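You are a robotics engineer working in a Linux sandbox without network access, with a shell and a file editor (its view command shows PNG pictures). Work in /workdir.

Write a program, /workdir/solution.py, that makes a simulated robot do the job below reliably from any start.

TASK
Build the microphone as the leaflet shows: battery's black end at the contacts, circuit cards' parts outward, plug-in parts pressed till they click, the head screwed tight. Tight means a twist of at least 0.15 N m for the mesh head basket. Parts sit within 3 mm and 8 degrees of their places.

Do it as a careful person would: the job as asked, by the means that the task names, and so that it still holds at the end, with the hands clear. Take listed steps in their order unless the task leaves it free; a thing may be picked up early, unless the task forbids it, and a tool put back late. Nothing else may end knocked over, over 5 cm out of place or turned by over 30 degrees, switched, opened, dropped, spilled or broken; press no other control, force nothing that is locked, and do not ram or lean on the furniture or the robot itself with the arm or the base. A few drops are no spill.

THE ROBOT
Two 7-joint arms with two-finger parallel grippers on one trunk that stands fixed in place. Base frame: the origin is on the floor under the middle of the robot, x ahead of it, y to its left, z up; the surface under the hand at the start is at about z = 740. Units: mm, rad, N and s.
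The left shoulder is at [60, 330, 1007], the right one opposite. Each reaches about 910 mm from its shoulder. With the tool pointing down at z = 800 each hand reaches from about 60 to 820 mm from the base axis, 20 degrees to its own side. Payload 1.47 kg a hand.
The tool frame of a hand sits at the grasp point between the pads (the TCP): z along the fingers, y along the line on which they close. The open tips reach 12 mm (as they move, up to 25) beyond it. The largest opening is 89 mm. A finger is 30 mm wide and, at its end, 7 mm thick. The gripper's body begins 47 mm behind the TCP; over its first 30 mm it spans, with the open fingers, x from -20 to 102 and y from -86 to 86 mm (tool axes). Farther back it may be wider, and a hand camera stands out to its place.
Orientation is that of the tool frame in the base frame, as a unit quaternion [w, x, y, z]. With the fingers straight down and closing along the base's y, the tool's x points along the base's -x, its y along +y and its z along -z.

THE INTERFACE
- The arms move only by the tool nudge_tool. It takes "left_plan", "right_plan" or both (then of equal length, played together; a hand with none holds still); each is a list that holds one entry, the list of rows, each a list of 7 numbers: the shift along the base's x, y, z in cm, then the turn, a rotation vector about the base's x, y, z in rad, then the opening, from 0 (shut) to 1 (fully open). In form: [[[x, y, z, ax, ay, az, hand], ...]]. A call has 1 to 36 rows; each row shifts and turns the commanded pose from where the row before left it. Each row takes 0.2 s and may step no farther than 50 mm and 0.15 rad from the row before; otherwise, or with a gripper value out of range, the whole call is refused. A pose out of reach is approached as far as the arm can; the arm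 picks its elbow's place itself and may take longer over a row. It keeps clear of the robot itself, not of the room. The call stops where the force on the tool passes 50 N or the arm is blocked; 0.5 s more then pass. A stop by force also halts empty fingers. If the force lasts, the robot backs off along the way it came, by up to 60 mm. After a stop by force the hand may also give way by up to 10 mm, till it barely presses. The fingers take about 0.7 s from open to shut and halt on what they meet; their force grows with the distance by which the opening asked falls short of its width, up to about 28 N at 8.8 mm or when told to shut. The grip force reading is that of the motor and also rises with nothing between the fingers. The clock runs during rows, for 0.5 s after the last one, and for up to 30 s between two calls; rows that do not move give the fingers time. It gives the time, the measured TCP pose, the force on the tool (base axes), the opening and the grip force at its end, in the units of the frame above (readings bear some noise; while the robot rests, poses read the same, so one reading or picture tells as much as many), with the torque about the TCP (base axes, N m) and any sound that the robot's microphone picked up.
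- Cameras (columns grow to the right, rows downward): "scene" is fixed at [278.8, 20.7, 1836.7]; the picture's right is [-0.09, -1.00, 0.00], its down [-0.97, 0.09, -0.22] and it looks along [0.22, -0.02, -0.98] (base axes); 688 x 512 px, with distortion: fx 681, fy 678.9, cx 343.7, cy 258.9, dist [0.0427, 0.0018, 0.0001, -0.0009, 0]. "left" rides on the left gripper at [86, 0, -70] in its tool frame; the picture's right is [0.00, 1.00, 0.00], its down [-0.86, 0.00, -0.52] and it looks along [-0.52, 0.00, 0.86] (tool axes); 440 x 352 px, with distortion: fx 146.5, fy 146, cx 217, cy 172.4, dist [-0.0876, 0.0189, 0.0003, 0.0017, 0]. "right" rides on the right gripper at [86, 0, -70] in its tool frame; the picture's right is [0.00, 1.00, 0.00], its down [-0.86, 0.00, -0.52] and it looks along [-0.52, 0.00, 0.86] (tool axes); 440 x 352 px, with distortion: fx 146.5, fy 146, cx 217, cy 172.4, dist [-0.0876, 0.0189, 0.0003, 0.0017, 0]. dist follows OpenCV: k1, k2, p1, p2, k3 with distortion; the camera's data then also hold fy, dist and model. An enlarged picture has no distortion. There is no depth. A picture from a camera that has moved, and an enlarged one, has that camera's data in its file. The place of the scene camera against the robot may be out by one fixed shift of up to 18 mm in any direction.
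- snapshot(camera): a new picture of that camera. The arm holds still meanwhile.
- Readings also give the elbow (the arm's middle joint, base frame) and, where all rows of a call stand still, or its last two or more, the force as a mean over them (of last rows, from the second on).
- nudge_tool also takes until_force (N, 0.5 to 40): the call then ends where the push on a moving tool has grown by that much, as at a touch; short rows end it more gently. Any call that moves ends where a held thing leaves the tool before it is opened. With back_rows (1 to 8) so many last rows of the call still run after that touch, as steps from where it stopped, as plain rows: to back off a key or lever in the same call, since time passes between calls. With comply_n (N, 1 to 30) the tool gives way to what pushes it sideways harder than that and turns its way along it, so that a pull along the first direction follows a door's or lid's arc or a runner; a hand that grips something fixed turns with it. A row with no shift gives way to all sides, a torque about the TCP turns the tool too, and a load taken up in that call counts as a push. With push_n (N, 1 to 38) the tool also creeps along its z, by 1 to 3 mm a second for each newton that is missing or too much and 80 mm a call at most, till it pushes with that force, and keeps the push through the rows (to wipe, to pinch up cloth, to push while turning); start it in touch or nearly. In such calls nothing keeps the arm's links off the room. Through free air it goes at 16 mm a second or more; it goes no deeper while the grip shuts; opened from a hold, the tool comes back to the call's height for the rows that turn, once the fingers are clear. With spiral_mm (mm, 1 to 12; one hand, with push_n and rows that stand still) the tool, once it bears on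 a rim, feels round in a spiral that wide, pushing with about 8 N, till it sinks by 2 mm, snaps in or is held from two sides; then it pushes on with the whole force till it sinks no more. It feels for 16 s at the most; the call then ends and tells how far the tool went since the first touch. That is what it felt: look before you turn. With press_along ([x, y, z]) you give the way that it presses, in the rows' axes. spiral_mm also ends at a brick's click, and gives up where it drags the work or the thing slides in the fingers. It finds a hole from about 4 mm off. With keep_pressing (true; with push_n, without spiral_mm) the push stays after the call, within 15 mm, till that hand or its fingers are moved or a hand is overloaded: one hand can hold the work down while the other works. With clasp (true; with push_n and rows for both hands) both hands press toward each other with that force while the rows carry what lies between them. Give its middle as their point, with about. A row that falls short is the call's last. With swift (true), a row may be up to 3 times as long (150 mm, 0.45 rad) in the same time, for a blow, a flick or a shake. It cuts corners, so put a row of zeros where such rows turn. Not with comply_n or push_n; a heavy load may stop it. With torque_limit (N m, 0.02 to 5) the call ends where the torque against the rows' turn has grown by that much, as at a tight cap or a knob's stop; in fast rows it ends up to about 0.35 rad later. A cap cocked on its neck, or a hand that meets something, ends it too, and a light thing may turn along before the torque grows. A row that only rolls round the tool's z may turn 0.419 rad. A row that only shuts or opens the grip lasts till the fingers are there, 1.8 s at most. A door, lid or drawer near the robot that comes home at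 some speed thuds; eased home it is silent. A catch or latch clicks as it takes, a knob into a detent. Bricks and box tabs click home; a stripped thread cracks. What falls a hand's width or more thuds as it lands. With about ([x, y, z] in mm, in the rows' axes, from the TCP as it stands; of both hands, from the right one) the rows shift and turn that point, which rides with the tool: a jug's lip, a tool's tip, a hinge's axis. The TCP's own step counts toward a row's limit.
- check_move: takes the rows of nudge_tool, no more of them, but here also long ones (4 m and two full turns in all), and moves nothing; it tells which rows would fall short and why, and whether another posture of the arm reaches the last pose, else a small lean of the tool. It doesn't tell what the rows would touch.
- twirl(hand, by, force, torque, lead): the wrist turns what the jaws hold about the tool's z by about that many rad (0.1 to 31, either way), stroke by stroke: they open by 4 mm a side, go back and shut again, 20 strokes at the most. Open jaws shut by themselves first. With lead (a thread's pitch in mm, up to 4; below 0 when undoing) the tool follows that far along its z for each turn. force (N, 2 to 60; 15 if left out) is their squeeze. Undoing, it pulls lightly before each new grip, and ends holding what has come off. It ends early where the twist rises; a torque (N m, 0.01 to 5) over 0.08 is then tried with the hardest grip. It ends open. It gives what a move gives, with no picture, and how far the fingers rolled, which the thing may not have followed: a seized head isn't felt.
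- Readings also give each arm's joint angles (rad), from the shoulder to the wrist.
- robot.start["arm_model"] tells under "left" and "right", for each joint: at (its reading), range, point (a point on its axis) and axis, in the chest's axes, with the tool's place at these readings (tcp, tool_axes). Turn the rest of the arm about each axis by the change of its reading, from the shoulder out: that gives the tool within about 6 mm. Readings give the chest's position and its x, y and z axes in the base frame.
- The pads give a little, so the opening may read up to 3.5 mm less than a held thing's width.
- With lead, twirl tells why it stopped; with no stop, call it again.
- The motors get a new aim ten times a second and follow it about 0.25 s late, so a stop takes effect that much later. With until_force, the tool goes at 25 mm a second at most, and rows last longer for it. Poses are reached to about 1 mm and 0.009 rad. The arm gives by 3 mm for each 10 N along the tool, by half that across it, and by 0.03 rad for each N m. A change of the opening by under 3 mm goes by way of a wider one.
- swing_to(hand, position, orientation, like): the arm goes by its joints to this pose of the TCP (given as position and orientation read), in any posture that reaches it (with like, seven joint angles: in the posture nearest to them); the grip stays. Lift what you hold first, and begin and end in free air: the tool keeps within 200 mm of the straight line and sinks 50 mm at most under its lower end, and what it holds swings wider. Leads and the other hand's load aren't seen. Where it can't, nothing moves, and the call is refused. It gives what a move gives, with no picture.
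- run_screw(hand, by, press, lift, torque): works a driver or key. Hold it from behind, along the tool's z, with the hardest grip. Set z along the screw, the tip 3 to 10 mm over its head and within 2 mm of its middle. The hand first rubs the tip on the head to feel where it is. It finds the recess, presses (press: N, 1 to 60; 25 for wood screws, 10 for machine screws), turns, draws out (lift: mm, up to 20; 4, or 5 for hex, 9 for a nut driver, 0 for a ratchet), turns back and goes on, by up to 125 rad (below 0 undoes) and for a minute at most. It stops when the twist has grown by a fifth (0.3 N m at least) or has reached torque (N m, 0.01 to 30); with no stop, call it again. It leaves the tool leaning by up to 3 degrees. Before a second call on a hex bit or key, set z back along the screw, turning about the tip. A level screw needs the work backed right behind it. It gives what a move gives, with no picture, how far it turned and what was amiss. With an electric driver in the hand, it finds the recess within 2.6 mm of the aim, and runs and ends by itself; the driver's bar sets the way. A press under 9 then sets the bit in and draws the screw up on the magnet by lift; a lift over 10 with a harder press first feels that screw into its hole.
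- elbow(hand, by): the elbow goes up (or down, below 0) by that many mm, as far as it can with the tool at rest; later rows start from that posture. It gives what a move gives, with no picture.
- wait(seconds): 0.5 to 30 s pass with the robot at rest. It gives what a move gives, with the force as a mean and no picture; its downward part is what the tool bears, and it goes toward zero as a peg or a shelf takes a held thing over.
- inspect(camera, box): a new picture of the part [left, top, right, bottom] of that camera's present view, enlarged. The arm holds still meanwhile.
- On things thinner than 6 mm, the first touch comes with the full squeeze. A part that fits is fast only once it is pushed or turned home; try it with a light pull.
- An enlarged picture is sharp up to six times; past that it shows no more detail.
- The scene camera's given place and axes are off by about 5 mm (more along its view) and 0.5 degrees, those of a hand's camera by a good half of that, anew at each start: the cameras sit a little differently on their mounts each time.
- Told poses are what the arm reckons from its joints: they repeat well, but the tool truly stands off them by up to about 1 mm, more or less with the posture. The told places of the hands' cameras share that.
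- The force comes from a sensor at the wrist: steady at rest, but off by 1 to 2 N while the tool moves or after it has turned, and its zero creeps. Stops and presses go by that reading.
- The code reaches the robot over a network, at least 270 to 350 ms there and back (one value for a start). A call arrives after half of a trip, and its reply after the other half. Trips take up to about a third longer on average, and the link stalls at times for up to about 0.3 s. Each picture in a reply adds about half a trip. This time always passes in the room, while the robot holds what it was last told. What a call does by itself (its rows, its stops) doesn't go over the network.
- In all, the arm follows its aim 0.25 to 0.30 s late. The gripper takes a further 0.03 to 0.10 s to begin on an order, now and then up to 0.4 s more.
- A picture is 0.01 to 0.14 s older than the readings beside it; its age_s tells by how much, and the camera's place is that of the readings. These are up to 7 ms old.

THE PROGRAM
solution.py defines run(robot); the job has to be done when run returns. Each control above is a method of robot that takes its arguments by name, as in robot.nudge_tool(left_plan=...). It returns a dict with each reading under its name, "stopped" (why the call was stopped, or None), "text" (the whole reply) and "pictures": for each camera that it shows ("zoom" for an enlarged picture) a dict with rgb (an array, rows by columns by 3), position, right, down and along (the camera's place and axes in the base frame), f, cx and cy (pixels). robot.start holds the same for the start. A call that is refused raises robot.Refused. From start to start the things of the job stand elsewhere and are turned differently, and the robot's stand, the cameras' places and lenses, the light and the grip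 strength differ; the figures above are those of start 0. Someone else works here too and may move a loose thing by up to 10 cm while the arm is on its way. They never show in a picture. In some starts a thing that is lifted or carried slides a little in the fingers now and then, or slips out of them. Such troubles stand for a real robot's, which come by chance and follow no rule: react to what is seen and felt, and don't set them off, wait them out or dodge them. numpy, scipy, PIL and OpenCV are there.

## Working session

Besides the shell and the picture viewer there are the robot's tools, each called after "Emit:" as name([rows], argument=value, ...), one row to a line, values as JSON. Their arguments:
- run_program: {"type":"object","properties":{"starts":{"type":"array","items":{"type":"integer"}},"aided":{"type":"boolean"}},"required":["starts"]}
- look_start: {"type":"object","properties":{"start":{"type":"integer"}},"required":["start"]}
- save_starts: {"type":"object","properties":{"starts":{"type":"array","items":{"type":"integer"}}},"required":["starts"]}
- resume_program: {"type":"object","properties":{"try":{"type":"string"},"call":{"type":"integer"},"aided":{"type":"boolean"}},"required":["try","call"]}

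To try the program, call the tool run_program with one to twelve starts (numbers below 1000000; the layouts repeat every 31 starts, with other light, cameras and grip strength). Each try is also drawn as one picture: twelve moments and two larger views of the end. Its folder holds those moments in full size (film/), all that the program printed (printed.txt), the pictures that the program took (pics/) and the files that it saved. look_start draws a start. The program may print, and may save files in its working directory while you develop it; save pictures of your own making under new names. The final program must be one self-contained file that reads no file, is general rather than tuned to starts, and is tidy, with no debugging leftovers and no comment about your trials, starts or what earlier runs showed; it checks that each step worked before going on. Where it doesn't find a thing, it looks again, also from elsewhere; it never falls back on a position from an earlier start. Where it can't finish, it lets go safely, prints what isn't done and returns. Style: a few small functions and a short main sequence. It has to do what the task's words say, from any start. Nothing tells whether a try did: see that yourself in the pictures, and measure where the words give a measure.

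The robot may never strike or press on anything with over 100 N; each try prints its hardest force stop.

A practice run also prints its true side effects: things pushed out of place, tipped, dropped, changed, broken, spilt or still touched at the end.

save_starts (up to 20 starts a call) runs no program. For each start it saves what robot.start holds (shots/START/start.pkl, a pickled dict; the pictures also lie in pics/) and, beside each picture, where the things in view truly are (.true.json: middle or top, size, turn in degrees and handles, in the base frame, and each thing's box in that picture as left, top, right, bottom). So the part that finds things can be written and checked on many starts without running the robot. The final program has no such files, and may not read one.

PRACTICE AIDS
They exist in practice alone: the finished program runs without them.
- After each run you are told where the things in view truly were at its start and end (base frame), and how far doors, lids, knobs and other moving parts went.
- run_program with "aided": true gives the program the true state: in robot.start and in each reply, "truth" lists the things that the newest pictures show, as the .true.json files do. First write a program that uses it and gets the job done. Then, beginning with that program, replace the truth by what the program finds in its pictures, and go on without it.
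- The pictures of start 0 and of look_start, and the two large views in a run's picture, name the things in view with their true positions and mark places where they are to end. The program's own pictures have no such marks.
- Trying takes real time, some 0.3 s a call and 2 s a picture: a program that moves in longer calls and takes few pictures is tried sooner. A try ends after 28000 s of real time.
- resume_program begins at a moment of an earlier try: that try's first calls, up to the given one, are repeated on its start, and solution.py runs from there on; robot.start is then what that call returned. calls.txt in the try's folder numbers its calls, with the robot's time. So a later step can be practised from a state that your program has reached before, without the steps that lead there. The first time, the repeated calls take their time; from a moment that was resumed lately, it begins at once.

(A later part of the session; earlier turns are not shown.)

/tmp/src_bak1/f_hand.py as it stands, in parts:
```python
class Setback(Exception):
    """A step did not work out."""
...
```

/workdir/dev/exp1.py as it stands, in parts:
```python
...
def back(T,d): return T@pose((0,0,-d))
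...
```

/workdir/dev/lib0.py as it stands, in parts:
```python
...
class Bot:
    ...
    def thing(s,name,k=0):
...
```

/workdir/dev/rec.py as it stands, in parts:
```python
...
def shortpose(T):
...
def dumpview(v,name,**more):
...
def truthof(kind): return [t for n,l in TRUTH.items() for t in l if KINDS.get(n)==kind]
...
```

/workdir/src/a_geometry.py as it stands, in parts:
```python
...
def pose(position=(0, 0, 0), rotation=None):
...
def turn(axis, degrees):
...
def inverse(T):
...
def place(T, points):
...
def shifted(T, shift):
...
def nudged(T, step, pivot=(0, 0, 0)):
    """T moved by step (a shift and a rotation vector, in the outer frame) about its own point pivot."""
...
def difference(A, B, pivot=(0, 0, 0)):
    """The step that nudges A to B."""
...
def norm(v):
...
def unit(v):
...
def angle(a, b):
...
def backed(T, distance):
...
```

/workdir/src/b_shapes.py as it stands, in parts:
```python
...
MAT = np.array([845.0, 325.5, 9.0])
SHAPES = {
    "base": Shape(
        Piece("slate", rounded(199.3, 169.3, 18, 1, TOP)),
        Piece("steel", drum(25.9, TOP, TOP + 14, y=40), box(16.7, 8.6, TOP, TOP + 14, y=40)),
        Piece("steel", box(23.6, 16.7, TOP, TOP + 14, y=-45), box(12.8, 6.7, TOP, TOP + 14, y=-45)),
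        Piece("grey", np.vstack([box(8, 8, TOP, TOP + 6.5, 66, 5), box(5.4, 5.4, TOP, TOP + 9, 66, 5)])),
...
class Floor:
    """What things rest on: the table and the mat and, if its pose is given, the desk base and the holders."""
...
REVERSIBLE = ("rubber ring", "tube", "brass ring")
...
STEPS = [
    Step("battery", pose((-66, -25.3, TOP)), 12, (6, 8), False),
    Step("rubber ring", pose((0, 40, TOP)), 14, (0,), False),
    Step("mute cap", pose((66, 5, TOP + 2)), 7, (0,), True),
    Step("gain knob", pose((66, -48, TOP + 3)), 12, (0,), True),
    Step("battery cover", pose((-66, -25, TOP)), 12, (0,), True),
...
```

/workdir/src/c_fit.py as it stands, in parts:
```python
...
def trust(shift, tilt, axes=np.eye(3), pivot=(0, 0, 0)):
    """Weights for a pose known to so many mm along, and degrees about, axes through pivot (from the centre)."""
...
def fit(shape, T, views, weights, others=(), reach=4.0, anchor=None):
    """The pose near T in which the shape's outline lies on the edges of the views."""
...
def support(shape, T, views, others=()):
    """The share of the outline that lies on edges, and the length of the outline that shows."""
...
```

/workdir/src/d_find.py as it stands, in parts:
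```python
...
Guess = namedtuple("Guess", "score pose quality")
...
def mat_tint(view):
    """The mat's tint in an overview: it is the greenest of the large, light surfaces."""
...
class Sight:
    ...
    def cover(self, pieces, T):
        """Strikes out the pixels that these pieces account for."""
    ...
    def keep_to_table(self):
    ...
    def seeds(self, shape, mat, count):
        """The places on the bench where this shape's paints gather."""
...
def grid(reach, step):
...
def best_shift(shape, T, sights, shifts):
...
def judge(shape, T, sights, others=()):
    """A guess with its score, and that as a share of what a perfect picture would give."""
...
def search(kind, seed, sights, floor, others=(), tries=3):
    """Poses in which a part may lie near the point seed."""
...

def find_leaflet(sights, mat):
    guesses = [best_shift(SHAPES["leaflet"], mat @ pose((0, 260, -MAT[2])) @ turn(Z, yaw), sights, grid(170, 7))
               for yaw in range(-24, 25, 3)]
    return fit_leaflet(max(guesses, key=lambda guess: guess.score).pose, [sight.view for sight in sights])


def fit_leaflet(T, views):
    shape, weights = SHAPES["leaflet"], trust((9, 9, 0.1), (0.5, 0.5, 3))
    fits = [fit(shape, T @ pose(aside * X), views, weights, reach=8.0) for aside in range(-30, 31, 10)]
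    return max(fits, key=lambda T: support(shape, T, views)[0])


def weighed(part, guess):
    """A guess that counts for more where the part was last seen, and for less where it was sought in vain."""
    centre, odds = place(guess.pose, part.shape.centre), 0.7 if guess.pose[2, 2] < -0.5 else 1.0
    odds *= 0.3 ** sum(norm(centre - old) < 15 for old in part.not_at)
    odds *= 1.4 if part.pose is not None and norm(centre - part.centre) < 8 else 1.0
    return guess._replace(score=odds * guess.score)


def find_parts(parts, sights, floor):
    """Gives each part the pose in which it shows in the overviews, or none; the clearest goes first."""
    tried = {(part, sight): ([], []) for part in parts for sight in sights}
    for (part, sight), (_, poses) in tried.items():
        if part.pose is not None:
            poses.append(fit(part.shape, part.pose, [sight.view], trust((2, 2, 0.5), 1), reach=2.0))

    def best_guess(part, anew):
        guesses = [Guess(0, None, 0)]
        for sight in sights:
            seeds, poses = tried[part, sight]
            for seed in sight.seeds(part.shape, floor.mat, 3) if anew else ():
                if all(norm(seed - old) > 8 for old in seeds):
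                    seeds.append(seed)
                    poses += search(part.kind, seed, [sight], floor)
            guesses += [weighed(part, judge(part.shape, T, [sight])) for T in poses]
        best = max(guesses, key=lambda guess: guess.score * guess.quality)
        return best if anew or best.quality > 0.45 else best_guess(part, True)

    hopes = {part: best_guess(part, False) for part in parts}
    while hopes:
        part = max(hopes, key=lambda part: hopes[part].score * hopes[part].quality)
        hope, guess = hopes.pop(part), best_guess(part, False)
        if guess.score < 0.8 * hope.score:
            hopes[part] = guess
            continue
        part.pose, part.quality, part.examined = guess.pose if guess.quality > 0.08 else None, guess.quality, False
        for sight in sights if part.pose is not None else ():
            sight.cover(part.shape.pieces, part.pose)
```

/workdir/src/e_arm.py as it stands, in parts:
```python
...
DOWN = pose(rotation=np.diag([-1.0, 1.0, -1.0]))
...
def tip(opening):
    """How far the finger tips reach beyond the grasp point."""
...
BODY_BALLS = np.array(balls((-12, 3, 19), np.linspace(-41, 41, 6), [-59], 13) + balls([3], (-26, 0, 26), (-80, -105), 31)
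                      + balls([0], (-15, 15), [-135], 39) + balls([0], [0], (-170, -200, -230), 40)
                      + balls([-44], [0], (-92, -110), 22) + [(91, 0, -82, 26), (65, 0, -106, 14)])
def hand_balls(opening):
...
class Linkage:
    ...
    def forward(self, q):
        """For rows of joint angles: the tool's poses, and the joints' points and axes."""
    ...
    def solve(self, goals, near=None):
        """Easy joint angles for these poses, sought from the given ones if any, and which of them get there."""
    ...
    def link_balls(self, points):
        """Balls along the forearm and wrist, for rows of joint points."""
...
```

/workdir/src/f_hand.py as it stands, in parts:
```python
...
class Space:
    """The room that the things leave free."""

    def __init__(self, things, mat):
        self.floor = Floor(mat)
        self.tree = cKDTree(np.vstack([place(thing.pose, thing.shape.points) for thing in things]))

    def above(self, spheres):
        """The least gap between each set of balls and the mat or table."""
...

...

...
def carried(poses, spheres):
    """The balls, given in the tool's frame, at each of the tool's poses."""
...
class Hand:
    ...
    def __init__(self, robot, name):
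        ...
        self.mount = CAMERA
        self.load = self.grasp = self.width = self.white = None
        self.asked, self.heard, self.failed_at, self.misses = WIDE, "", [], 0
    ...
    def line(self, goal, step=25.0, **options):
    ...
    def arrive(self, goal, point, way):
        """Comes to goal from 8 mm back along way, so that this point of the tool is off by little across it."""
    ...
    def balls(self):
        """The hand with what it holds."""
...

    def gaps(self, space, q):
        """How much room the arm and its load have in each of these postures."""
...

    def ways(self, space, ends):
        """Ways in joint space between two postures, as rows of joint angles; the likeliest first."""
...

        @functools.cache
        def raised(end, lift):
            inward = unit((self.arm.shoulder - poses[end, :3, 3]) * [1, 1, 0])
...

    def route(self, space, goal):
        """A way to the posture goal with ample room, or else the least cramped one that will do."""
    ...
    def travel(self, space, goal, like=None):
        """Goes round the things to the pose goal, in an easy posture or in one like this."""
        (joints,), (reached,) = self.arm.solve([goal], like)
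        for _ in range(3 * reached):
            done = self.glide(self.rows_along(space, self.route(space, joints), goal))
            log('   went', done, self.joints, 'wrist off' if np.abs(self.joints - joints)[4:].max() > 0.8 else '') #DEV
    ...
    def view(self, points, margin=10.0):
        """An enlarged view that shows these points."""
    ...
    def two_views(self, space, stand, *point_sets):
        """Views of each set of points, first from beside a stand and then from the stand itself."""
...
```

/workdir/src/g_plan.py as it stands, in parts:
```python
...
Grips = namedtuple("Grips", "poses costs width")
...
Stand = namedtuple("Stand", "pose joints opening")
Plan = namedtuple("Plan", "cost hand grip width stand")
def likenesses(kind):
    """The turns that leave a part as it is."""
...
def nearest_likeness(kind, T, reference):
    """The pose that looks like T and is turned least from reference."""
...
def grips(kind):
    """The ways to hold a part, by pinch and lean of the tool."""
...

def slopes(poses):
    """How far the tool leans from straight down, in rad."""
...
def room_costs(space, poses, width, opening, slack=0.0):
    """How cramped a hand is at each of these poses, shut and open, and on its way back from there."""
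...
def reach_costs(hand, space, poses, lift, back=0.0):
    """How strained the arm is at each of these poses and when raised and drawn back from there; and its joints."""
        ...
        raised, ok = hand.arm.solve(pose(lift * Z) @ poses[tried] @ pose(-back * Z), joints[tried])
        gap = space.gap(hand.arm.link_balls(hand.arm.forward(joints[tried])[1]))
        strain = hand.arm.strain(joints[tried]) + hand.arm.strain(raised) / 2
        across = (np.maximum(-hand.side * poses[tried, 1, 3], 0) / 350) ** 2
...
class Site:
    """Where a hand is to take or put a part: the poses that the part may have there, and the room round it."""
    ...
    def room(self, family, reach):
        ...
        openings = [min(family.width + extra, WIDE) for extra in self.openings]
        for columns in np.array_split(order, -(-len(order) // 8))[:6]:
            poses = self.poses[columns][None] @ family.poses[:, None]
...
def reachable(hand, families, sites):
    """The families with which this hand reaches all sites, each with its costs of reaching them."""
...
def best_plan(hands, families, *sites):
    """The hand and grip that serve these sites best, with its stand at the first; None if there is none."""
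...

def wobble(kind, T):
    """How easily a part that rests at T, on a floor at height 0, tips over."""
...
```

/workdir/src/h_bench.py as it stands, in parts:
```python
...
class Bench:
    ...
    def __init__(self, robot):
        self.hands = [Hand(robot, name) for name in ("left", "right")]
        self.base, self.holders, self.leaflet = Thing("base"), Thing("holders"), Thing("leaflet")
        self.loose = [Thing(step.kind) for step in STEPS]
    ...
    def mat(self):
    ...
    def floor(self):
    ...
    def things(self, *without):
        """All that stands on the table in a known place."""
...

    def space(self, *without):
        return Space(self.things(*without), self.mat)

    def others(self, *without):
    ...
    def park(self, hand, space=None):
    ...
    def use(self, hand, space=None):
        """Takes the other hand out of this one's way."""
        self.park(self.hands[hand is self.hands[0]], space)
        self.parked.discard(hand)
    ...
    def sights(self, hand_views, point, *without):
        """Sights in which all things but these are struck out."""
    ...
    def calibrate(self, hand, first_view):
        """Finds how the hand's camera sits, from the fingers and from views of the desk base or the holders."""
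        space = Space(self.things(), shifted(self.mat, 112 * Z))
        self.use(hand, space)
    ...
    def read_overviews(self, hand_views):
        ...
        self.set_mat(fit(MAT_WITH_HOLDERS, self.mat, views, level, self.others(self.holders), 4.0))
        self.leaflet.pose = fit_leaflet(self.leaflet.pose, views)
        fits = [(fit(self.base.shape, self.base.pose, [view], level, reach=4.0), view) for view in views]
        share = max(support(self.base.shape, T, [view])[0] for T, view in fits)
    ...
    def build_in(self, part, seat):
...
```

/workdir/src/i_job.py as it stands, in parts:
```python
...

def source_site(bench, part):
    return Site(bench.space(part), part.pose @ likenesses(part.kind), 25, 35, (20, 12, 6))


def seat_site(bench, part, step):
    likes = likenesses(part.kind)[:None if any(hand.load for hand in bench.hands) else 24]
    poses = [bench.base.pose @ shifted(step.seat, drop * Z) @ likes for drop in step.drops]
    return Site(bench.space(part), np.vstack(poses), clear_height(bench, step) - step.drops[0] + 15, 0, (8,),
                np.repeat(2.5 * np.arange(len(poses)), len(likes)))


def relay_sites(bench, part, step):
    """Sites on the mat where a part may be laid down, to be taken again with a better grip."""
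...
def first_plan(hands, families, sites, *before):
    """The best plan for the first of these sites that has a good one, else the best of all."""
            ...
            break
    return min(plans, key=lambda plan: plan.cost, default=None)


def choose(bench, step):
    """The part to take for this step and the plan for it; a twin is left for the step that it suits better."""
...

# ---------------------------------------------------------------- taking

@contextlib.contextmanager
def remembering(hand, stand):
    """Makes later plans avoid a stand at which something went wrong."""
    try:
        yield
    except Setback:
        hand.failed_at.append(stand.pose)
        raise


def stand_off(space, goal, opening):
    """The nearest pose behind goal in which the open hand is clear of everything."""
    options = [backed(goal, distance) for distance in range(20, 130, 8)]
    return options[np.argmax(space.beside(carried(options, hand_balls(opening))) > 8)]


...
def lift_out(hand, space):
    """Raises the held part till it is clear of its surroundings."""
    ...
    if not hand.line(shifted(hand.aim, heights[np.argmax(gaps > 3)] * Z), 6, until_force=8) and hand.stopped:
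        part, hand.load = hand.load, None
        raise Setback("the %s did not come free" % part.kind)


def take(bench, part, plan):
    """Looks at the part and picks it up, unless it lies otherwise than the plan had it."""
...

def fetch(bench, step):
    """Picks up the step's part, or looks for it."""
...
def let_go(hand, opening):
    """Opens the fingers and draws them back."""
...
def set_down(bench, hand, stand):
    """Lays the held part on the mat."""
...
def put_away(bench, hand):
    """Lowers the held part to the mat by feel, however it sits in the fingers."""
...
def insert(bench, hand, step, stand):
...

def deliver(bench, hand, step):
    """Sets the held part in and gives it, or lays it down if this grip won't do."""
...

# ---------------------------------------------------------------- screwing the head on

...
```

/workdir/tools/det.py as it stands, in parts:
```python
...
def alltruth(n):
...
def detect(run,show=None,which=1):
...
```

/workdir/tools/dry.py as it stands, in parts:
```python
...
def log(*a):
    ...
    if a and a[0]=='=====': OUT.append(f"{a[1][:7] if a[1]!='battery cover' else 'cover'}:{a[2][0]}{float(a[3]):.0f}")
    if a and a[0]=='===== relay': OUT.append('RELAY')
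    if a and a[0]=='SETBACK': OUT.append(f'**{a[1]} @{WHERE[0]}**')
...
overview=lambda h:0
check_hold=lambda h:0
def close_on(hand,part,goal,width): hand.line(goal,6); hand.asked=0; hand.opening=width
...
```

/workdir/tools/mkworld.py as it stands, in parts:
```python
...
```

```bash
cd /workdir && export OMP_NUM_THREADS=1 OPENBLAS_NUM_THREADS=1 && cat > /tmp/t2.py <<'E'
__name__='x'
import sys; sys.argv=['x']
exec(open('/workdir/tools/dry.py').read())
ims=[]
for n,run,h in((3,'025_start3','right'),(4,'025_start4','right'),(4,'025_start4','left')):
    b=world(n); alltruth(n); _print(sorted(glob.glob(f'runs/{run}/over_{h}*.pkl')), [(k,truthof(k)[0]['centre']) for k in('gain knob','capsule')])
    f=sorted(glob.glob(f'runs/{run}/over_{h}_*.pkl'),key=lambda f:int(f.split('_')[-1][:-4]))[1]
    v=loadview(f[:-4]); im=overlay(v,b.others()+[(SHAPES['mat'],b.mat)],1,gamma=.7); ims.append(cv2.resize(im[:,:1000] if h=='right' else im[:,328:],None,fx=.66,fy=.66,interpolation=cv2.INTER_AREA))
cv2.imwrite('view/a.png',np.hstack(ims)[...,::-1])
E
python3 /tmp/t2.py
```

```text
['runs/025_start3/over_right_185.pkl', 'runs/025_start3/over_right_270.pkl', 'runs/025_start3/over_right_36.pkl', 'runs/025_start3/over_right_698.pkl', 'runs/025_start3/over_right_738.pkl', 'runs/025_start3/over_right_778.pkl', 'runs/025_start3/over_right_811.pkl', 'runs/025_start3/over_right_87.pkl'] [('gain knob', [493.0, -163.0, 758.0]), ('capsule', [757.0, 212.0, 754.0])]
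['runs/025_start4/over_right_233.pkl', 'runs/025_start4/over_right_36.pkl', 'runs/025_start4/over_right_87.pkl'] [('gain knob', [331.0, -155.0, 749.0]), ('capsule', [680.0, 205.0, 754.0])]
['runs/025_start4/over_left_19.pkl', 'runs/025_start4/over_left_216.pkl', 'runs/025_start4/over_left_70.pkl'] [('gain knob', [331.0, -155.0, 749.0]), ('capsule', [680.0, 205.0, 754.0])]
```

View /workdir/view/a.png

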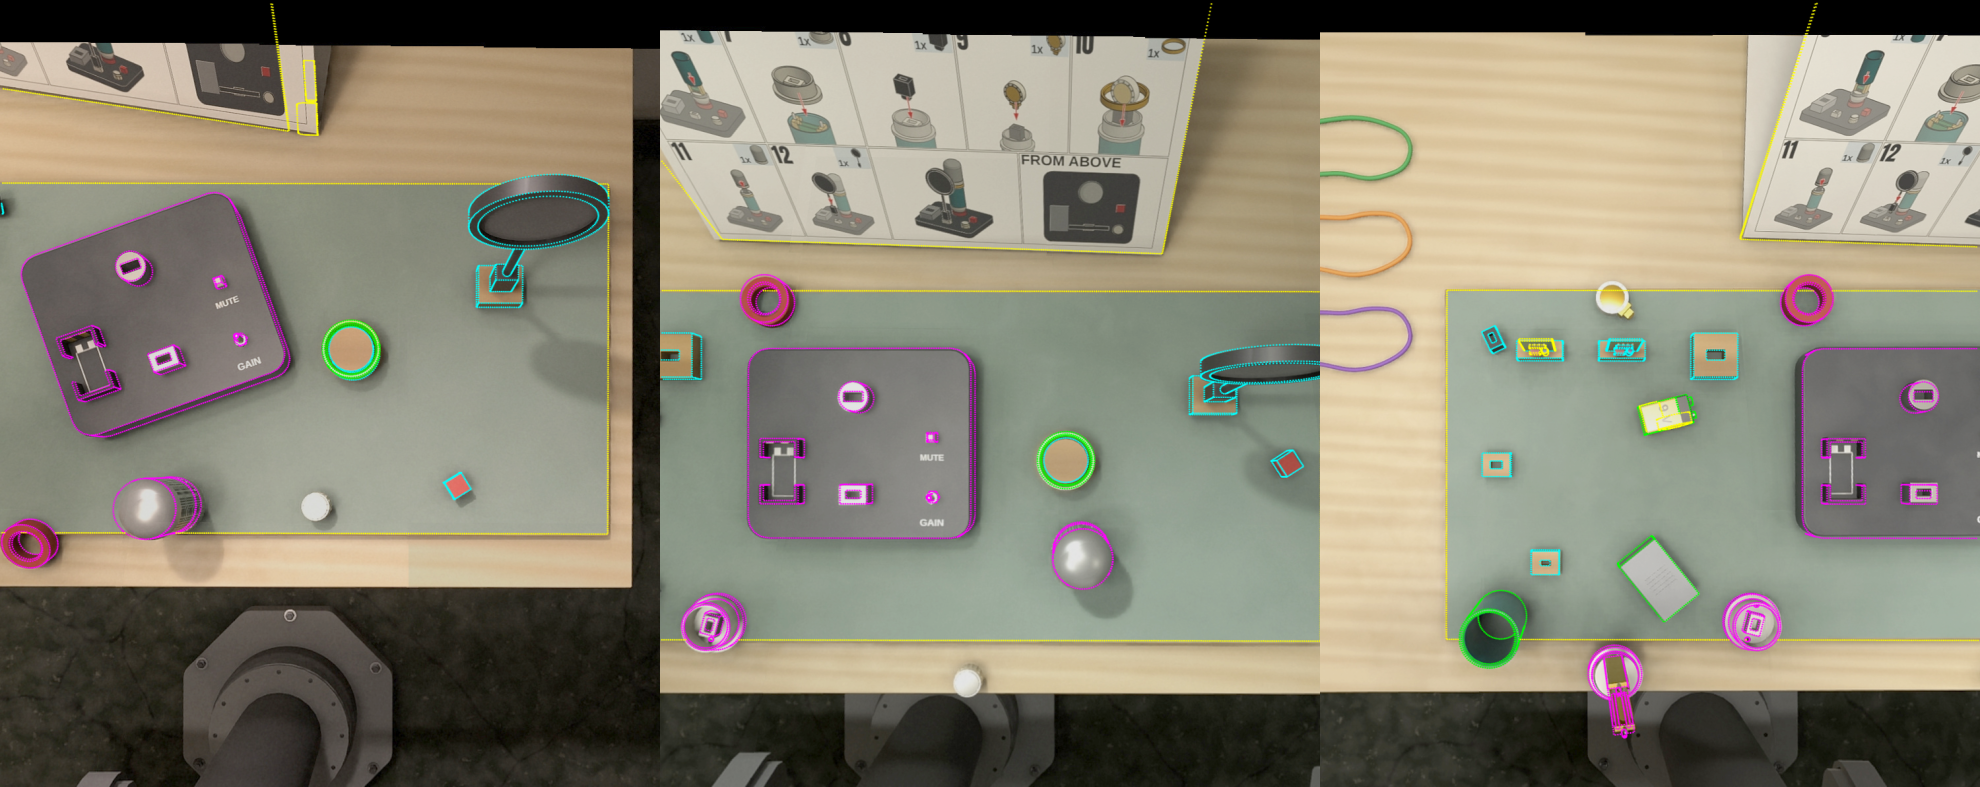

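```bash
cd /workdir && export OMP_NUM_THREADS=1 OPENBLAS_NUM_THREADS=1 && cat tools/lib.py | sed -n 1,74p | grep -n "def \|exec" ; cat > /tmp/t2.py <<'E'
__name__='x'
import sys; sys.argv=['x']
exec(open('/workdir/tools/dry.py').read())
n,run=4,'runs/025_start4'
b=world(n); alltruth(n)
hv=[(h,loadview(sorted(glob.glob(f'{run}/over_{h.name}_*.pkl'),key=lambda f:int(f.split('_')[-1][:-4]))[1][:-4])) for h in b.hands]
for h,v in hv: h.white=mat_tint(v)
parts=[p for p in b.loose if p not in b.in_holders]
S=b.sights(hv,b.mat[:3,3],*parts)
for s in S: s.keep_to_table()
for kind in('gain knob','capsule','battery'):
    sh=SHAPES[kind]; c=np.array(truthof(kind)[0]['centre'])
    for s in S:
        for seed in [*s.seeds(sh,b.mat,8),c]:
            t0=time.time(); g=[judge(sh,T,[s]) for T in search(kind,seed,[s],b.floor)]
            g=max(g,key=lambda g:g.score) if g else None
            _print(kind,S.index(s),seed[:2].round(),'TRUE' if norm((seed-c)[:2])<15 else '',g and '%.0f %.2f tilt %.0f'%(g.score,g.quality,angle(g.pose[:3,2],Z)),'%.1fs'%(time.time()-t0))
E
python3 /tmp/t2.py
```

```text
3:exec(''.join(open(f).read() for f in sorted(glob.glob('/workdir/src/*.py'))))
6:def loadview(n,mount=None,hand=True):
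18:def overlay(v,items,k=2,crop=None,gamma=1,others=()):
27:def sp(T):
29:def fitdims(make,P,free,groups,reach=(2,1,.6,.6),spread=None,sigma=1.0,mounts=True,poseprior=None,verbose=True,viewshift=0):
gain knob 0 [854.  73.]  495 0.46 tilt 76 0.3s
gain knob 0 [390.  71.]  458 0.41 tilt 90 0.3s
gain knob 0 [385.  92.]  422 0.41 tilt 90 0.2s
gain knob 0 [571. 167.]  702 0.68 tilt 83 0.2s
gain knob 0 [336. 223.]  579 0.55 tilt 90 0.2s
gain knob 0 [438. 177.]  393 0.37 tilt 90 0.2s
gain knob 0 [409. 155.]  370 0.44 tilt 90 0.2s
gain knob 0 [341. 189.]  333 0.32 tilt 90 0.2s
gain knob 0 [ 331. -155.] TRUE None 0.1s
gain knob 1 [ 331. -153.] TRUE 585 0.46 tilt 1 0.3s
gain knob 1 [ 445. -252.]  426 0.41 tilt 90 0.3s
gain knob 1 [397.  84.]  497 0.46 tilt 91 0.3s
gain knob 1 [370.  72.]  418 0.32 tilt 0 0.3s
gain knob 1 [ 477. -121.]  None 0.1s
gain knob 1 [ 537. -121.]  None 0.1s
gain knob 1 [ 331. -155.] TRUE 585 0.46 tilt 1 0.2s
capsule 0 [388.  78.]  453 0.20 tilt 90 0.4s
capsule 0 [851.  74.]  244 0.20 tilt 14 0.3s
capsule 0 [573. 165.]  439 0.20 tilt 90 0.4s
capsule 0 [434. 172.]  219 0.25 tilt 2 0.3s
capsule 0 [339. 216.]  375 0.17 tilt 90 0.4s
capsule 0 [677. 209.] TRUE 1438 0.62 tilt 90 0.4s
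capsule 0 [680. 205.] TRUE 1438 0.62 tilt 90 0.4s
capsule 1 [ 443. -257.]  125 0.06 tilt 90 0.4s
capsule 1 [392.  80.]  568 0.26 tilt 90 0.4s
capsule 1 [ 332. -153.]  373 0.18 tilt 81 0.4s
capsule 1 [680. 205.] TRUE None 0.1s
battery 0 [385.  80.]  221 0.09 tilt 92 0.6s
battery 0 [426. 167.]  0 0.00 tilt 90 0.5s
battery 0 [847.  73.]  None 0.4s
battery 0 [573. 163.] TRUE 1474 0.56 tilt 0 0.6s
battery 0 [341. 211.]  625 0.32 tilt 89 0.6s
battery 0 [682. 209.]  263 0.17 tilt 91 0.5s
battery 0 [644. 317.]  None 0.3s
battery 0 [576. 158.] TRUE 1484 0.56 tilt 0 0.6s
battery 1 [ 443. -257.]  0 0.00 tilt 90 0.6s
battery 1 [382.  79.]  0 0.00 tilt 90 0.5s
battery 1 [ 332. -153.]  None 0.4s
battery 1 [576. 158.] TRUE 3 0.00 tilt 0 0.4s
```

```bash
cd /workdir && cp -r src /tmp/src_before_026 && python3 - <<'E'
import re
def sub(f,a,b,n=1):
    s=open(f).read(); assert s.count(a)>=1,(f,a); assert n!=1 or s.count(a)==1,(f,a,s.count(a)); open(f,'w').write(s.replace(a,b))
def between(f,a,b,new):
    s=open(f).read(); i=s.index(a); j=s.index(b,i) if b else len(s); open(f,'w').write(s[:i]+new+s[j:])
# ---- finding
f='src/d_find.py'
between(f,'def find_leaflet','def weighed','''def find_leaflet(sights, mat):
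    guesses = [best_shift(SHAPES["leaflet"], mat @ pose((0, 260, -MAT[2])) @ turn(Z, yaw), sights, grid(170, 7))
               for yaw in range(-24, 25, 3)]
    return fit_leaflet(max(guesses, key=lambda guess: guess.score).pose, sights)


def fit_leaflet(T, sights):
    shape, weights, views = SHAPES["leaflet"], trust((9, 9, 0.05), (0.02, 0.02, 3)), [sight.view for sight in sights]
    fits = [fit(shape, T @ pose(aside * X), views, weights, reach=8.0) for aside in range(-40, 41, 10)]
    return max(fits, key=lambda T: judge(shape, T, sights).score)


''')
between(f,'def weighed',None,'''def weighed(part, guess):
    """A guess that counts for more where the part was last seen, and for less where it was sought in vain."""
    centre, odds = place(guess.pose, part.shape.centre), 0.7 if guess.pose[2, 2] < -0.5 else 1.0
    odds *= 0.3 ** sum(norm(centre - old) < 15 for old in part.not_at)
    odds *= 1.4 if part.pose is not None and norm(centre - part.centre) < 8 else 1.0
    return guess._replace(score=odds * guess.score * guess.quality ** POWER)


POWER = 0.5


def lead(shape, guesses):
    """By how much the first guess beats the best one in another place."""
    centres = [place(guess.pose, shape.centre) for guess in guesses]
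    rivals = [guess.score for guess, centre in zip(guesses, centres) if norm(centre - centres[0]) > shape.radius]
    return guesses[0].score - max(rivals, default=0) if guesses else -np.inf


def find_parts(parts, sights, floor):
    """Gives each part the pose in which it shows in the overviews, or none; the least doubtful goes first."""
    tried = {(part, sight): ([], []) for part in parts for sight in sights}
    for (part, sight), (_, poses) in tried.items():
        if part.pose is not None:
            poses.append(fit(part.shape, part.pose, [sight.view], trust((2, 2, 0.5), 1), reach=2.0))

    def ranked(part):
        guesses = []
        for sight in sights:
            seeds, poses = tried[part, sight]
            for seed in sight.seeds(part.shape, floor.mat, 4):
                if all(norm(seed - old) > 8 for old in seeds):
                    seeds.append(seed)
                    poses += search(part.kind, seed, [sight], floor)
            judged = [weighed(part, judge(part.shape, T, [sight])) for T in poses]
            guesses += [guess for guess in judged if guess.quality > 0.08]
            poses[:] = [guess.pose for guess in judged if guess.quality > 0.08]
        return sorted(guesses, key=lambda guess: -guess.score)

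    left = list(parts)
    while left:
        part, guesses = max([(part, ranked(part)) for part in left], key=lambda pair: lead(pair[0].shape, pair[1]))
        left.remove(part)
        _, part.pose, part.quality = guesses[0] if guesses else Guess(0, None, 0)
        part.examined = False
        for sight in sights if guesses else ():
            sight.cover(part.shape.pieces, part.pose)
''')
f='src/h_bench.py'
sub(f,'''        self.leaflet.pose = fit_leaflet(self.leaflet.pose, views)
''','''        self.leaflet.pose = fit_leaflet(self.leaflet.pose, self.sights(hand_views, self.mat[:3, 3], self.leaflet, *self.loose))
''')
E
cat > tools/detset.py <<'E'
__name__='x'
import sys; args=sys.argv[1:]; sys.argv=['x']
exec(open('/workdir/tools/det.py').read())
# detset.py RUN[:which]... : detection from stored overviews, only the faults are printed
POWER=float(os.environ.get('POWER',POWER)) if 'POWER' in globals() else 0
def offtruth(p):
    ts=truthof(p.kind)
    if p.pose is None: return ' NONE'
    if not ts: return ''
    t=min(ts,key=lambda t:norm(p.centre-t['centre'])); e=norm(p.centre-t['centre']); dt=angle(p.pose[:3,2],Z)
    if p.kind in REVERSIBLE: dt=min(dt,180-dt)
    return f" (BAD e{e:.0f} t{dt-t['tilt']:.0f})" if e>11 or abs(dt-t['tilt'])>20 else ''
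for a in args:
    run,*w=a.split(':'); t0=time.time(); log=lambda *a:0
    b,hv=detect('runs/'+run,f'view/d{run}.png',int(w[0]) if w else 1)
    parts=[p for p in b.loose if p not in b.in_holders]; L=inverse(b.mat)@b.leaflet.pose
    print(a,'leaflet',L[:2,3].round(),'minq %.2f'%min(p.quality for p in parts),*[f'{p.kind} {p.quality:.2f}{offtruth(p)}' for p in parts if offtruth(p)],'%.0fs'%(time.time()-t0),flush=True)
E
export OMP_NUM_THREADS=1 OPENBLAS_NUM_THREADS=1
(timeout 575 python3 tools/detset.py 025_start3 025_start4 024_start1 024_start2 025_start9 > /tmp/a.txt 2>&1 &); timeout 570 python3 tools/detset.py 012_start72 012_start79 025_start12 025_start13 025_start14 > /tmp/b.txt 2>&1; sleep 5; cat /tmp/a.txt /tmp/b.txt
```

```text
025_start3 leaflet [-56. 245.] minq 0.38 63s
025_start4 leaflet [ 65. 209.] minq 0.30 62s
024_start1 leaflet [ 63. 246.] minq 0.23 67s
024_start2 leaflet [ -9. 261.] minq 0.33 56s
012_start72 leaflet [ 14. 278.] minq 0.10 63s
012_start79 leaflet [103. 218.] minq 0.28 68s
025_start12 leaflet [-69. 261.] minq 0.42 57s
025_start13 leaflet [-24. 263.] minq 0.44 54s
025_start14 leaflet [ 12. 243.] minq 0.51 49s
```

```bash
cd /workdir && export OMP_NUM_THREADS=1 OPENBLAS_NUM_THREADS=1; cat /tmp/a.txt | tail -1; (python3 tools/detset.py 012_start64 012_start65 012_start67 012_start68 012_start69 012_start71 012_start73 012_start74 012_start75 012_start76 025_start3:2 025_start3:3 024_start2:0 024_start2:3 > /tmp/a.txt 2>&1 &) ; sleep 8
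cat > /tmp/ed.py <<'E'
def sub(f,a,b,n=1):
    f='/workdir/src/'+f; s=open(f).read(); assert s.count(a)>=1,(f,a); assert n!=1 or s.count(a)==1,(f,a,s.count(a)); open(f,'w').write(s.replace(a,b))
def between(f,a,b,new):
    f='/workdir/src/'+f; s=open(f).read(); i=s.index(a); j=s.index(b,i) if b else len(s); open(f,'w').write(s[:i]+new+s[j:])
E
python3 - <<'E'
exec(open('/tmp/ed.py').read())
f='e_arm.py'
sub(f,'''@functools.cache
def hand_shape''','''def cloud(spheres):
    """Points all round these balls."""
    ways = unit(np.array(list(itertools.product((-1, 0, 1), repeat=3))))
    return np.unique((spheres[:, None, :3] + spheres[:, None, 3:] * ways).reshape(-1, 3), axis=0)


@functools.cache
def hand_shape''')
f='f_hand.py'
sub(f,'''    """The room that the things leave free."""

    def __init__(self, things, mat):
        self.floor = Floor(mat)
        self.tree = cKDTree(np.vstack([place(thing.pose, thing.shape.points) for thing in things]))
''','''    """The room above a floor that some things, given by points on them, leave free."""

    def __init__(self, points, floor):
        self.tree, self.floor = cKDTree(points), floor

    def plus(self, points):
        return Space(np.vstack([self.tree.data, points]), self.floor)
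''')
sub(f,'''self.load = self.grasp = self.width = self.white = None''','''self.other = self.load = self.grasp = self.width = self.white = None''')
sub(f,'''    def gaps(self, space, q):''','''    def bulk(self):
        """Points round the whole arm as it stands, with its hand and its load."""
        points = self.arm.forward(self.joints[None])[1]
        upper_arm = [(*self.arm.shoulder, 150), (*points[0, [0, 3]].mean(axis=0), 80)]
        return cloud(np.vstack([carried([self.pose], self.balls())[0], self.arm.link_balls(points)[0], upper_arm]))

    def gaps(self, space, q):''')
between(f,'    def ways(self','    def route(','''    def way_out(self, space, q):
        """The posture near q from which the hand can rise most freely."""
        T = self.arm.forward(q[None])[0][0]
        ways = [-T[:3, 2]] + [turn(Z, yaw)[:3, 0] + 0.2 * Z for yaw in range(0, 360, 45)]
        shifts = np.array([np.zeros(3)] + [distance * way for distance in (30, 65, 110) for way in ways])
        exits, _ = self.arm.solve([shifted(T, shift) for shift in shifts], q)
        tops, _ = self.arm.solve([shifted(T, shift + 150 * Z) for shift in shifts], exits)
        gaps = [self.gaps(space, np.vstack([np.linspace(q, a, 8)[1:], np.linspace(a, b, 10)])).min() for a, b in zip(exits, tops)]
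        return exits[np.argmax(np.minimum(gaps, 15) - 0.03 * norm(shifts))]

    def ways(self, space, ends):
        """Ways in joint space between two postures, as rows of joint angles; the likeliest first."""
        poses = self.arm.forward(ends)[0]
        low = space.above(carried(poses, self.balls()))
        wanted = np.maximum(min(0.6 * norm(poses[0, :3, 3] - poses[1, :3, 3]) - 40, 70 if self.load else 110) - low, 0)

        @functools.cache
        def foot(end, sidestep):
            return self.way_out(space, ends[end]) if sidestep else ends[end]

        @functools.cache
        def raised(end, sidestep, lift):
            T = self.arm.forward(foot(end, sidestep)[None])[0][0]
            inward = unit((self.arm.shoulder - T[:3, 3]) * [1, 1, 0])
            goals = [shifted(T, lift * (Z + share * inward)) for share in (0, 0.3, 0.6, 1)]
            options, ok = self.arm.solve(goals, foot(end, sidestep))
            return [foot(end, sidestep), options[ok.argmax()]]

        lifts = sorted(itertools.product((0, 50, 110, 180, 260), repeat=2), key=lambda pair: np.abs(pair - wanted).sum())
        for detour, sidestep, (first, last) in itertools.product((False, True), (False, True), lifts):
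            stops = [ends[0], *raised(0, sidestep, first), *raised(1, sidestep, last)[::-1], ends[1]]
            if detour:
                stops.insert(3, np.r_[(stops[2][0] + stops[3][0]) / 2, -0.4, 0, 2.0, 0, 1.5, (stops[2][6] + stops[3][6]) / 2])
            yield np.vstack([np.linspace(a, b, int(np.abs((b - a) / [1, 1, 1, 1, 2, 2, 3]).max() / 0.015) + 2)
                             for a, b in zip(stops, stops[1:])])

''')
sub(f,'''        (joints,), (reached,) = self.arm.solve([goal], like)
''','''        (joints,), (reached,) = self.arm.solve([goal], like)
        space = space.plus(self.other.bulk())
''')
f='g_plan.py'
sub(f,'''def slopes(poses):''','''def corner_grips():
    """Grips on a card's faces that leave the other corner of its top free."""
    poses = [turn(Z, flip) @ pose((4.5, 0, 53 + lean / 8)) @ turn(Y, lean) @ pose((16, 0, tip(2))) @ turn(Z, roll) @ DOWN
             for flip, lean, roll in itertools.product((0, 180), (0, 20, 40, 60, 75), (0, 180))]
    return [Grips(T[None], np.ones(1), 2) for T in poses]


def slopes(poses):''')
sub(f,'''        gap = space.gap(hand.arm.link_balls(hand.arm.forward(joints[tried])[1]))
''','''        links = hand.arm.link_balls(hand.arm.forward(joints[tried])[1])
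        gap = np.minimum(space.gap(links), norm(links[..., :3] - hand.other.arm.shoulder).min(axis=1) - 250)
''')
sub(f,'''np.array_split(order, -(-len(order) // 8))[:6]:''','''np.array_split(order, -(-len(order) // 8))[:12]:''')
sub(f,'''def wobble(kind, T):''','''def all_plans(hand, families, site):
    """The best plan of each family with which this hand serves a site."""
    return list(filter(None, [best_plan([hand], [family], site) for family, _ in reachable(hand, families, [site])]))


def meeting(space, *plans):
    """The easiest place in the air for two hands to hold one part: its cost, and the plans with their stands there."""
    poses = np.array([pose((x, y, 970)) @ turn(Z, yaw)
                      for x, y, yaw in itertools.product((420, 520), (-70, 70), range(0, 360, 15))])
    costs, joints = zip(*[reach_costs(plan.hand, space, poses @ plan.grip, 0, 70) for plan in plans])
    links = [plan.hand.arm.link_balls(plan.hand.arm.forward(q)[1]) for plan, q in zip(plans, joints)]
    bodies = [carried(poses @ plan.grip, BODY_BALLS) for plan in plans]
    gaps = np.min([(norm(a[:, :, None, :3] - b[:, None, :, :3]) - a[:, :, None, 3] - b[:, None, :, 3]).min(axis=(1, 2))
                   for a, b in (links, (links[0], bodies[1]), (links[1], bodies[0]))], axis=0)
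    costs = np.where(gaps > 40, sum(costs) + 60 / gaps, np.inf)
    k = costs.argmin()
    return costs[k], [plan._replace(stand=Stand(poses[k] @ plan.grip, q[k], plan.width + 10)) for plan, q in zip(plans, joints)]


def best_pass(space, givings, takings):
    """The best way to pass a part between two such plans: the first with its whole cost, and both as they meet."""
    pairs = []
    for giving in givings:
        beside = Space(place(giving.grip, cloud(hand_balls(giving.width + 4))), Floor(pose(-1000 * Z)))
        pairs += [(giving.cost + taking.cost + room_costs(beside, taking.grip[None], taking.width, taking.width + 10, -3.5)[0],
                   giving, taking) for taking in takings]
    options = []
    for cost, giving, taking in sorted(pairs, key=lambda pair: pair[0])[:8]:
        extra, met = meeting(space, giving, taking)
        options += [(giving._replace(cost=cost + extra), met)] * bool(np.isfinite(cost + extra))
    return min(options, key=lambda option: option[0].cost, default=(None, None))


def wobble(kind, T):''')
f='h_bench.py'
sub(f,'''        self.base, self.holders, self.leaflet = ''','''        self.hands[1].other, self.hands[0].other = self.hands
        self.base, self.holders, self.leaflet = ''')
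sub(f,'''    def space(self, *without):
        return Space(self.things(*without), self.mat)
''','''    def space(self, *without, headroom=0.0):
        """The room that all other things leave free; headroom keeps the arms over things that are not known yet."""
        points = np.vstack([place(thing.pose, thing.shape.points) for thing in self.things(*without)])
        return Space(points, Floor(shifted(self.mat, headroom * Z)))
''')
sub(f,'Space(self.things(), shifted(self.mat, 112 * Z))','self.space(headroom=112)',2)
sub(f,'self.park(self.hands[hand is self.hands[0]], space)','self.park(hand.other, space)')
f='i_job.py'
sub(f,'''def source_site(bench, part):
    return Site(bench.space(part), part.pose @ likenesses(part.kind), 25, 35, (20, 12, 6))
''','''def source_site(bench, part):
    return Site(bench.space(part), part.pose @ likenesses(part.kind), 25, 35, (20, 12, 6))


def skew_site(bench, part):
    """The source, for grips that are a little askew; a loose part comes round to them as the fingers shut."""
    steps = np.random.default_rng(bench.surveys).uniform(-1, 1, (500, 6)) * [5, 5, 0, 0.27, 0.27, 0.27]
    poses = [nudged(T, step, part.shape.centre) for T, step in zip(itertools.cycle(part.pose @ likenesses(part.kind)), steps)]
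    return Site(bench.space(part), poses, 15, 25, (20, 13), 3 + 10 * norm(steps[:, 3:]) ** 2)
''')
between(f,'def choose(bench','# ---------------------------------------------------------------- taking','''def takings(bench, hand, part, step):
    """The plans with which this hand could set in a card that it takes from the other hand."""
    return all_plans(hand, grips(part.kind) + corner_grips(), seat_site(bench, part, step))


def roundabout_plans(bench, part, step, source):
    """Plans to take a part for a new grip: a card by way of the other hand, any other by way of the mat."""
    if part.kind != "card":
        return [first_plan(bench.hands, grips(part.kind), relay_sites(bench, part, step), source)]
    return [best_pass(bench.space(part), all_plans(hand, grips(part.kind) + corner_grips(), source),
                      takings(bench, hand.other, part, step))[0] for hand in bench.hands]


def cheapest(plans):
    return min(filter(None, plans), key=lambda plan: plan.cost, default=None)


def choose(bench, step):
    """The part to take for this step and the plan for it; a twin is left for the step that it suits better."""
    parts = [part for part in bench.loose if part.kind == step.kind]
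    steps = [other for other in STEPS if other.kind == step.kind][-len(parts):]
    plans = [[best_plan(bench.hands, grips(step.kind), source_site(bench, part), seat_site(bench, part, other))
              for other in steps] for part in parts]
    first, *_ = min(itertools.permutations(range(len(parts))), key=lambda order: sum(
        plans[k][turn_].cost if plans[k][turn_] else 30 for turn_, k in enumerate(order)))
    part, plan = parts[first], plans[first][0]
    if plan is None or plan.cost > 14:
        plan = cheapest([plan, *roundabout_plans(bench, part, step, source_site(bench, part))])
    if plan is None and part.examined and part not in bench.in_holders:
        source = skew_site(bench, part)
        plan = best_plan(bench.hands, grips(part.kind), source, seat_site(bench, part, step))
        plan = plan or cheapest(roundabout_plans(bench, part, step, source))
    return part, plan


''')
sub(f,'''    return min(plans, key=lambda plan: plan.cost, default=None)


def takings''','''    return cheapest(plans)


def takings''')
sub(f,'''    options = [backed(goal, distance) for distance in range(20, 130, 8)]
    return options[np.argmax(space.beside(carried(options, hand_balls(opening))) > 8)]''','''    options = [backed(goal, distance) for distance in range(20, 130, 8)]
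    mouth = balls((-10, 10), np.linspace(-0.5, 0.5, 7) * opening, tip(opening) - np.array([3, 20]), 3)
    return options[np.argmax(space.beside(carried(options, np.vstack([hand_balls(opening), mouth]))) > 8)]''')
between(f,'def take(bench','def fetch(','''def seize(hand, part, plan, stand, goal):
    """Goes in from stand to goal and grips the part; if that fails, the hand lets go and draws back."""
    end = place(plan.grip, tip(plan.width) * Z)
    hand.arrive(stand, tip(plan.width) * Z, goal[:3, 2])
    with backing_out(hand, plan.stand.opening, stand):
        close_on(hand, part, shifted(hand.aim, goal[:3, 3] - stand[:3, 3]), plan.width)
    play = difference(inverse(plan.grip), inverse(hand.pose) @ part.pose, end)
    hand.load, hand.grasp, hand.width = part, nudged(inverse(plan.grip), play * [1, 0, 1, 0, 1, 0], end), plan.width
    hand.misses = 0


def take(bench, part, plan):
    """Looks at the part and picks it up, unless it lies otherwise than the plan had it."""
    hand, (goal, _, opening) = bench.use(plan.hand), plan.stand
    part.pose = seen = nearest_likeness(part.kind, part.pose, goal @ inverse(plan.grip))
    stand, grip = plan.stand._replace(pose=stand_off(bench.space(), goal, opening)), inverse(seen) @ goal
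    bench.examine(hand, part, *hand.two_views(bench.space(), stand, part.corners))
    change, goal = difference(seen, part.pose, part.shape.centre), part.pose @ grip
    room = room_costs(bench.space(part), goal[None], plan.width, opening, 0.7)[0]
    if norm(change[:3]) > 8 or norm(change[3:]) > 0.2 or not np.isfinite(room):
        return
    stand = stand_off(bench.space(), goal, opening)
    seize(hand, part, plan, stand, goal)
    bench.in_holders.pop(part, None)
    with backing_out(hand, opening, stand):
        lift_out(hand, bench.space())
    check_hold(hand)


def hand_over(bench, giving, taking):
    """Passes the held part to the other hand."""
    giver, taker, part = giving.hand, taking.hand, giving.hand.load
    giver.travel(bench.space(), giving.stand.pose, giving.stand.joints)
    bench.parked.discard(taker)
    taker.grip(taking.stand.opening)
    taker.travel(bench.space(), backed(taking.stand.pose, 45), taking.stand.joints)
    views, others = [taker.view(part.corners)], [(hand_shape(round(giver.opening)), giver.pose)]
    part.pose = fit(part.shape, part.pose, views, trust(1.0, 0.7), others, 2.0)
    log('hand over', difference(giver.pose @ giver.grasp, part.pose, part.shape.centre), support(part.shape, part.pose, views, others)); dumpview(views[0], 'over_%d' % CALLS[0], kind=part.kind, T=part.pose) #DEV
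    seize(taker, part, taking, backed(part.pose @ taking.grip, 35), part.pose @ taking.grip)
    let_go(giver, giving.stand.opening)
    bench.use(taker)
    check_hold(taker)


''')
sub(f,'''def stand_off(space''','''@contextlib.contextmanager
def backing_out(hand, opening, stand):
    """Opens the hand and draws it back to a stand if something goes wrong."""
    try:
        yield
    except Setback:
        hand.load = None
        hand.grip(opening)
        hand.line(stand, 12)
        raise


def stand_off(space''')
sub(f,'''        part, hand.load = hand.load, None
        raise Setback("the %s did not come free" % part.kind)''','''        raise Setback("the %s did not come free" % hand.load.kind)''')
between(f,'def deliver(bench','# ---------------------------------------------------------------- screwing','''def regrip(bench, hand, step, held):
    """Passes a card to the other hand, or lays the part down, so that it can be gripped anew."""
    part, met, plan = hand.load, None, None
    if hand.misses < 7 and part.kind == "card":
        giving = Plan(0, hand, held.poses[0], held.width, None)
        _, met = best_pass(bench.space(), [giving], takings(bench, hand.other, part, step))
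    elif hand.misses < 7:
        plan = first_plan([hand], [held], relay_sites(bench, part, step))
    if met:
        log('===== hand over', ['%.1f slope %.0f' % (p.width, angle(p.stand.pose[:3, 2], -Z)) for p in met]) #DEV
        with remembering(hand.other, met[1].stand):
            hand_over(bench, *met)
    elif plan:
        log('===== relay', part.kind, '%.1f' % plan.cost, 'slope %.0f' % angle(plan.stand.pose[:3, 2], -Z)) #DEV
        with remembering(hand, plan.stand):
            set_down(bench, hand, plan.stand)
    else:
        log('===== put away', part.kind) #DEV
        put_away(bench, hand)


def deliver(bench, hand, step):
    """Sets the held part in and gives it, unless this grip won't do."""
    part, held = bench.use(hand).load, Grips(inverse(hand.grasp)[None], np.zeros(1), hand.width)
    site = seat_site(bench, part, step)
    site.slack, hand.misses = 1.0, hand.misses + 1
    plan = best_plan([hand], [held], site) if hand.misses < 4 else None
    if not plan:
        return regrip(bench, hand, step, held)
    with remembering(hand, plan.stand):
        if not insert(bench, hand, step, plan.stand):
            raise Setback("the %s does not go in" % part.kind)
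        if step.clicks and not hand.clicked:
            raise Setback("the %s has not clicked" % part.kind)
    check_seat(bench, hand, part, step, 9 if step.kind == "basket" else 3)
    return part


''')
E
sed -i "s/    if a and a\[0\]=='===== relay': OUT.append('RELAY')/    if a and a[0] in('===== relay','===== hand over','===== put away'): OUT.append(a[0][6:].upper()+(str(a[1]) if 'hand' in a[0] else ''))/; s/^check_hold=lambda h:0/check_hold=lambda h:0; fit=lambda s,T,*a,**k:T; support=lambda *a:0/" tools/dry.py
timeout 550 python3 tools/dry.py 5:6:8 11:6:8 10:2:3 17:2:3 10:13:15 9:13:15 1:13:15 12:5:6 9:10:11 2>&1 | tail -20; cat /tmp/a.txt
```

```text
025_start9 leaflet [  4. 248.] minq 0.27 51s
5 card:l5 HAND OVER['2.0 slope 20', '2.0 slope 40'] card:r3 14s
11 card:r2 card:l5 HAND OVER['2.0 slope 75', '2.0 slope 0'] 14s
10 mute ca:r10 RELAY mute ca:l3 48s
17 **there is no room to take the mute cap @fetch** **GAVE UP** 182s
10 basket:r1 screw:r12 pop fil:r1 13s
9 basket:r1 screw:r25 pop fil:r2 13s
1 basket:r0 screw:r0 pop fil:r2 14s
12 frame:l1 4s
9 saddle:r8 13s
012_start64 leaflet [ -4. 265.] minq 0.41 56s
012_start65 leaflet [-61. 245.] minq 0.43 55s
012_start67 leaflet [-12. 269.] minq 0.39 55s
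012_start68 leaflet [ 51. 252.] minq 0.46 56s
012_start69 leaflet [ 40. 223.] minq 0.44 55s
```

```bash
cd /workdir && export OMP_NUM_THREADS=1 OPENBLAS_NUM_THREADS=1; python3 - <<'E'
exec(open('/tmp/ed.py').read())
f='i_job.py'
sub(f,'''        source = skew_site(bench, part)
        plan = best_plan(bench.hands, grips(part.kind), source, seat_site(bench, part, step))
        plan = plan or cheapest(roundabout_plans(bench, part, step, source))
''','''        plan = best_plan(bench.hands, grips(part.kind), skew_site(bench, part))
''')
sub(f,'''def roundabout_plans(bench, part, step, source):
    """Plans to take a part for a new grip: a card by way of the other hand, any other by way of the mat."""
''','''def roundabout_plans(bench, part, step):
    """Plans to take a part for a new grip: a card by way of the other hand, any other by way of the mat."""
    source = source_site(bench, part)
''')
sub(f,'roundabout_plans(bench, part, step, source_site(bench, part))','roundabout_plans(bench, part, step)')
E
python3 tools/mkworld.py 012_start79 | cut -c1-200; cat > /tmp/t2.py <<'E'
__name__='x'
import sys; sys.argv=['x']
exec(open('/workdir/tools/dry.py').read())
n,k=17,2
b=world(n); alltruth(n); step=STEPS[k]
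for s in STEPS[:k]: b.build_in(next(p for p in b.loose if p.kind==s.kind),s.seat)
part=next(p for p in b.loose if p.kind==step.kind); h=b.hands[1]
_print(shortpose(part.pose),shortpose(b.leaflet.pose),cKDTree(place(b.leaflet.pose,b.leaflet.shape.points)).query(place(part.pose,part.shape.points))[0].min())
for b.surveys in range(4):
    t0=time.time(); site=skew_site(b,part); R=reachable(h,grips(part.kind),[site]); _print(len(R),sum(np.isfinite(r).sum() for f,r in R),time.time()-t0)
    p=best_plan([h],grips(part.kind),site); _print(p and (p.cost,p.width,shortpose(p.stand.pose),p.stand.opening),time.time()-t0)
E
python3 /tmp/t2.py; cat /tmp/a.txt
```

```text
17 survey battery 0.67 (BAD e5 t2) rubber ring 0.80 mute cap 0.53 (BAD e5 t0) gain knob 0.69 battery cover 0.87 (BAD e5 t2) frame 0.64 tube 0.57 deck 0.72 saddle 0.87 capsule 0.65 basket 0.28 (BAD e8 
(780.8,-397.5,748.6) yaw -87.1 z(-0.999,-0.051,-0.01) (800.4,-209.8,739.8) yaw -93.4 z(0.000,0.002,1.00) 6.035604488226908
36 1040 1.5755176544189453
(7.062850773285379, 14.8, '(763.4,-388.1,774.7) yaw -89.5 z(0.243,-0.353,-0.90)', 27.8) 27.87783193588257
35 1090 1.2052161693572998
(7.2527912692128504, 14.8, '(764.0,-381.1,773.5) yaw -93.1 z(0.293,-0.683,-0.67)', 27.8) 25.89778733253479
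35 1021 1.2226877212524414
(7.857802285985457, 14.8, '(763.0,-383.6,775.2) yaw -88.8 z(0.267,-0.667,-0.70)', 27.8) 28.560019493103027
35 1063 1.4046680927276611
(6.620019241943432, 14.8, '(763.2,-381.9,774.9) yaw -94.2 z(0.265,-0.525,-0.81)', 27.8) 23.807777404785156
012_start64 leaflet [ -4. 265.] minq 0.41 56s
012_start65 leaflet [-61. 245.] minq 0.43 55s
012_start67 leaflet [-12. 269.] minq 0.39 55s
012_start68 leaflet [ 51. 252.] minq 0.46 56s
012_start69 leaflet [ 40. 223.] minq 0.44 55s
012_start71 leaflet [  2. 249.] minq 0.31 58s
012_start73 leaflet [-75. 245.] minq 0.38 58s
012_start74 leaflet [-61. 261.] minq 0.31 53s
012_start75 leaflet [-21. 261.] minq 0.37 56s
```

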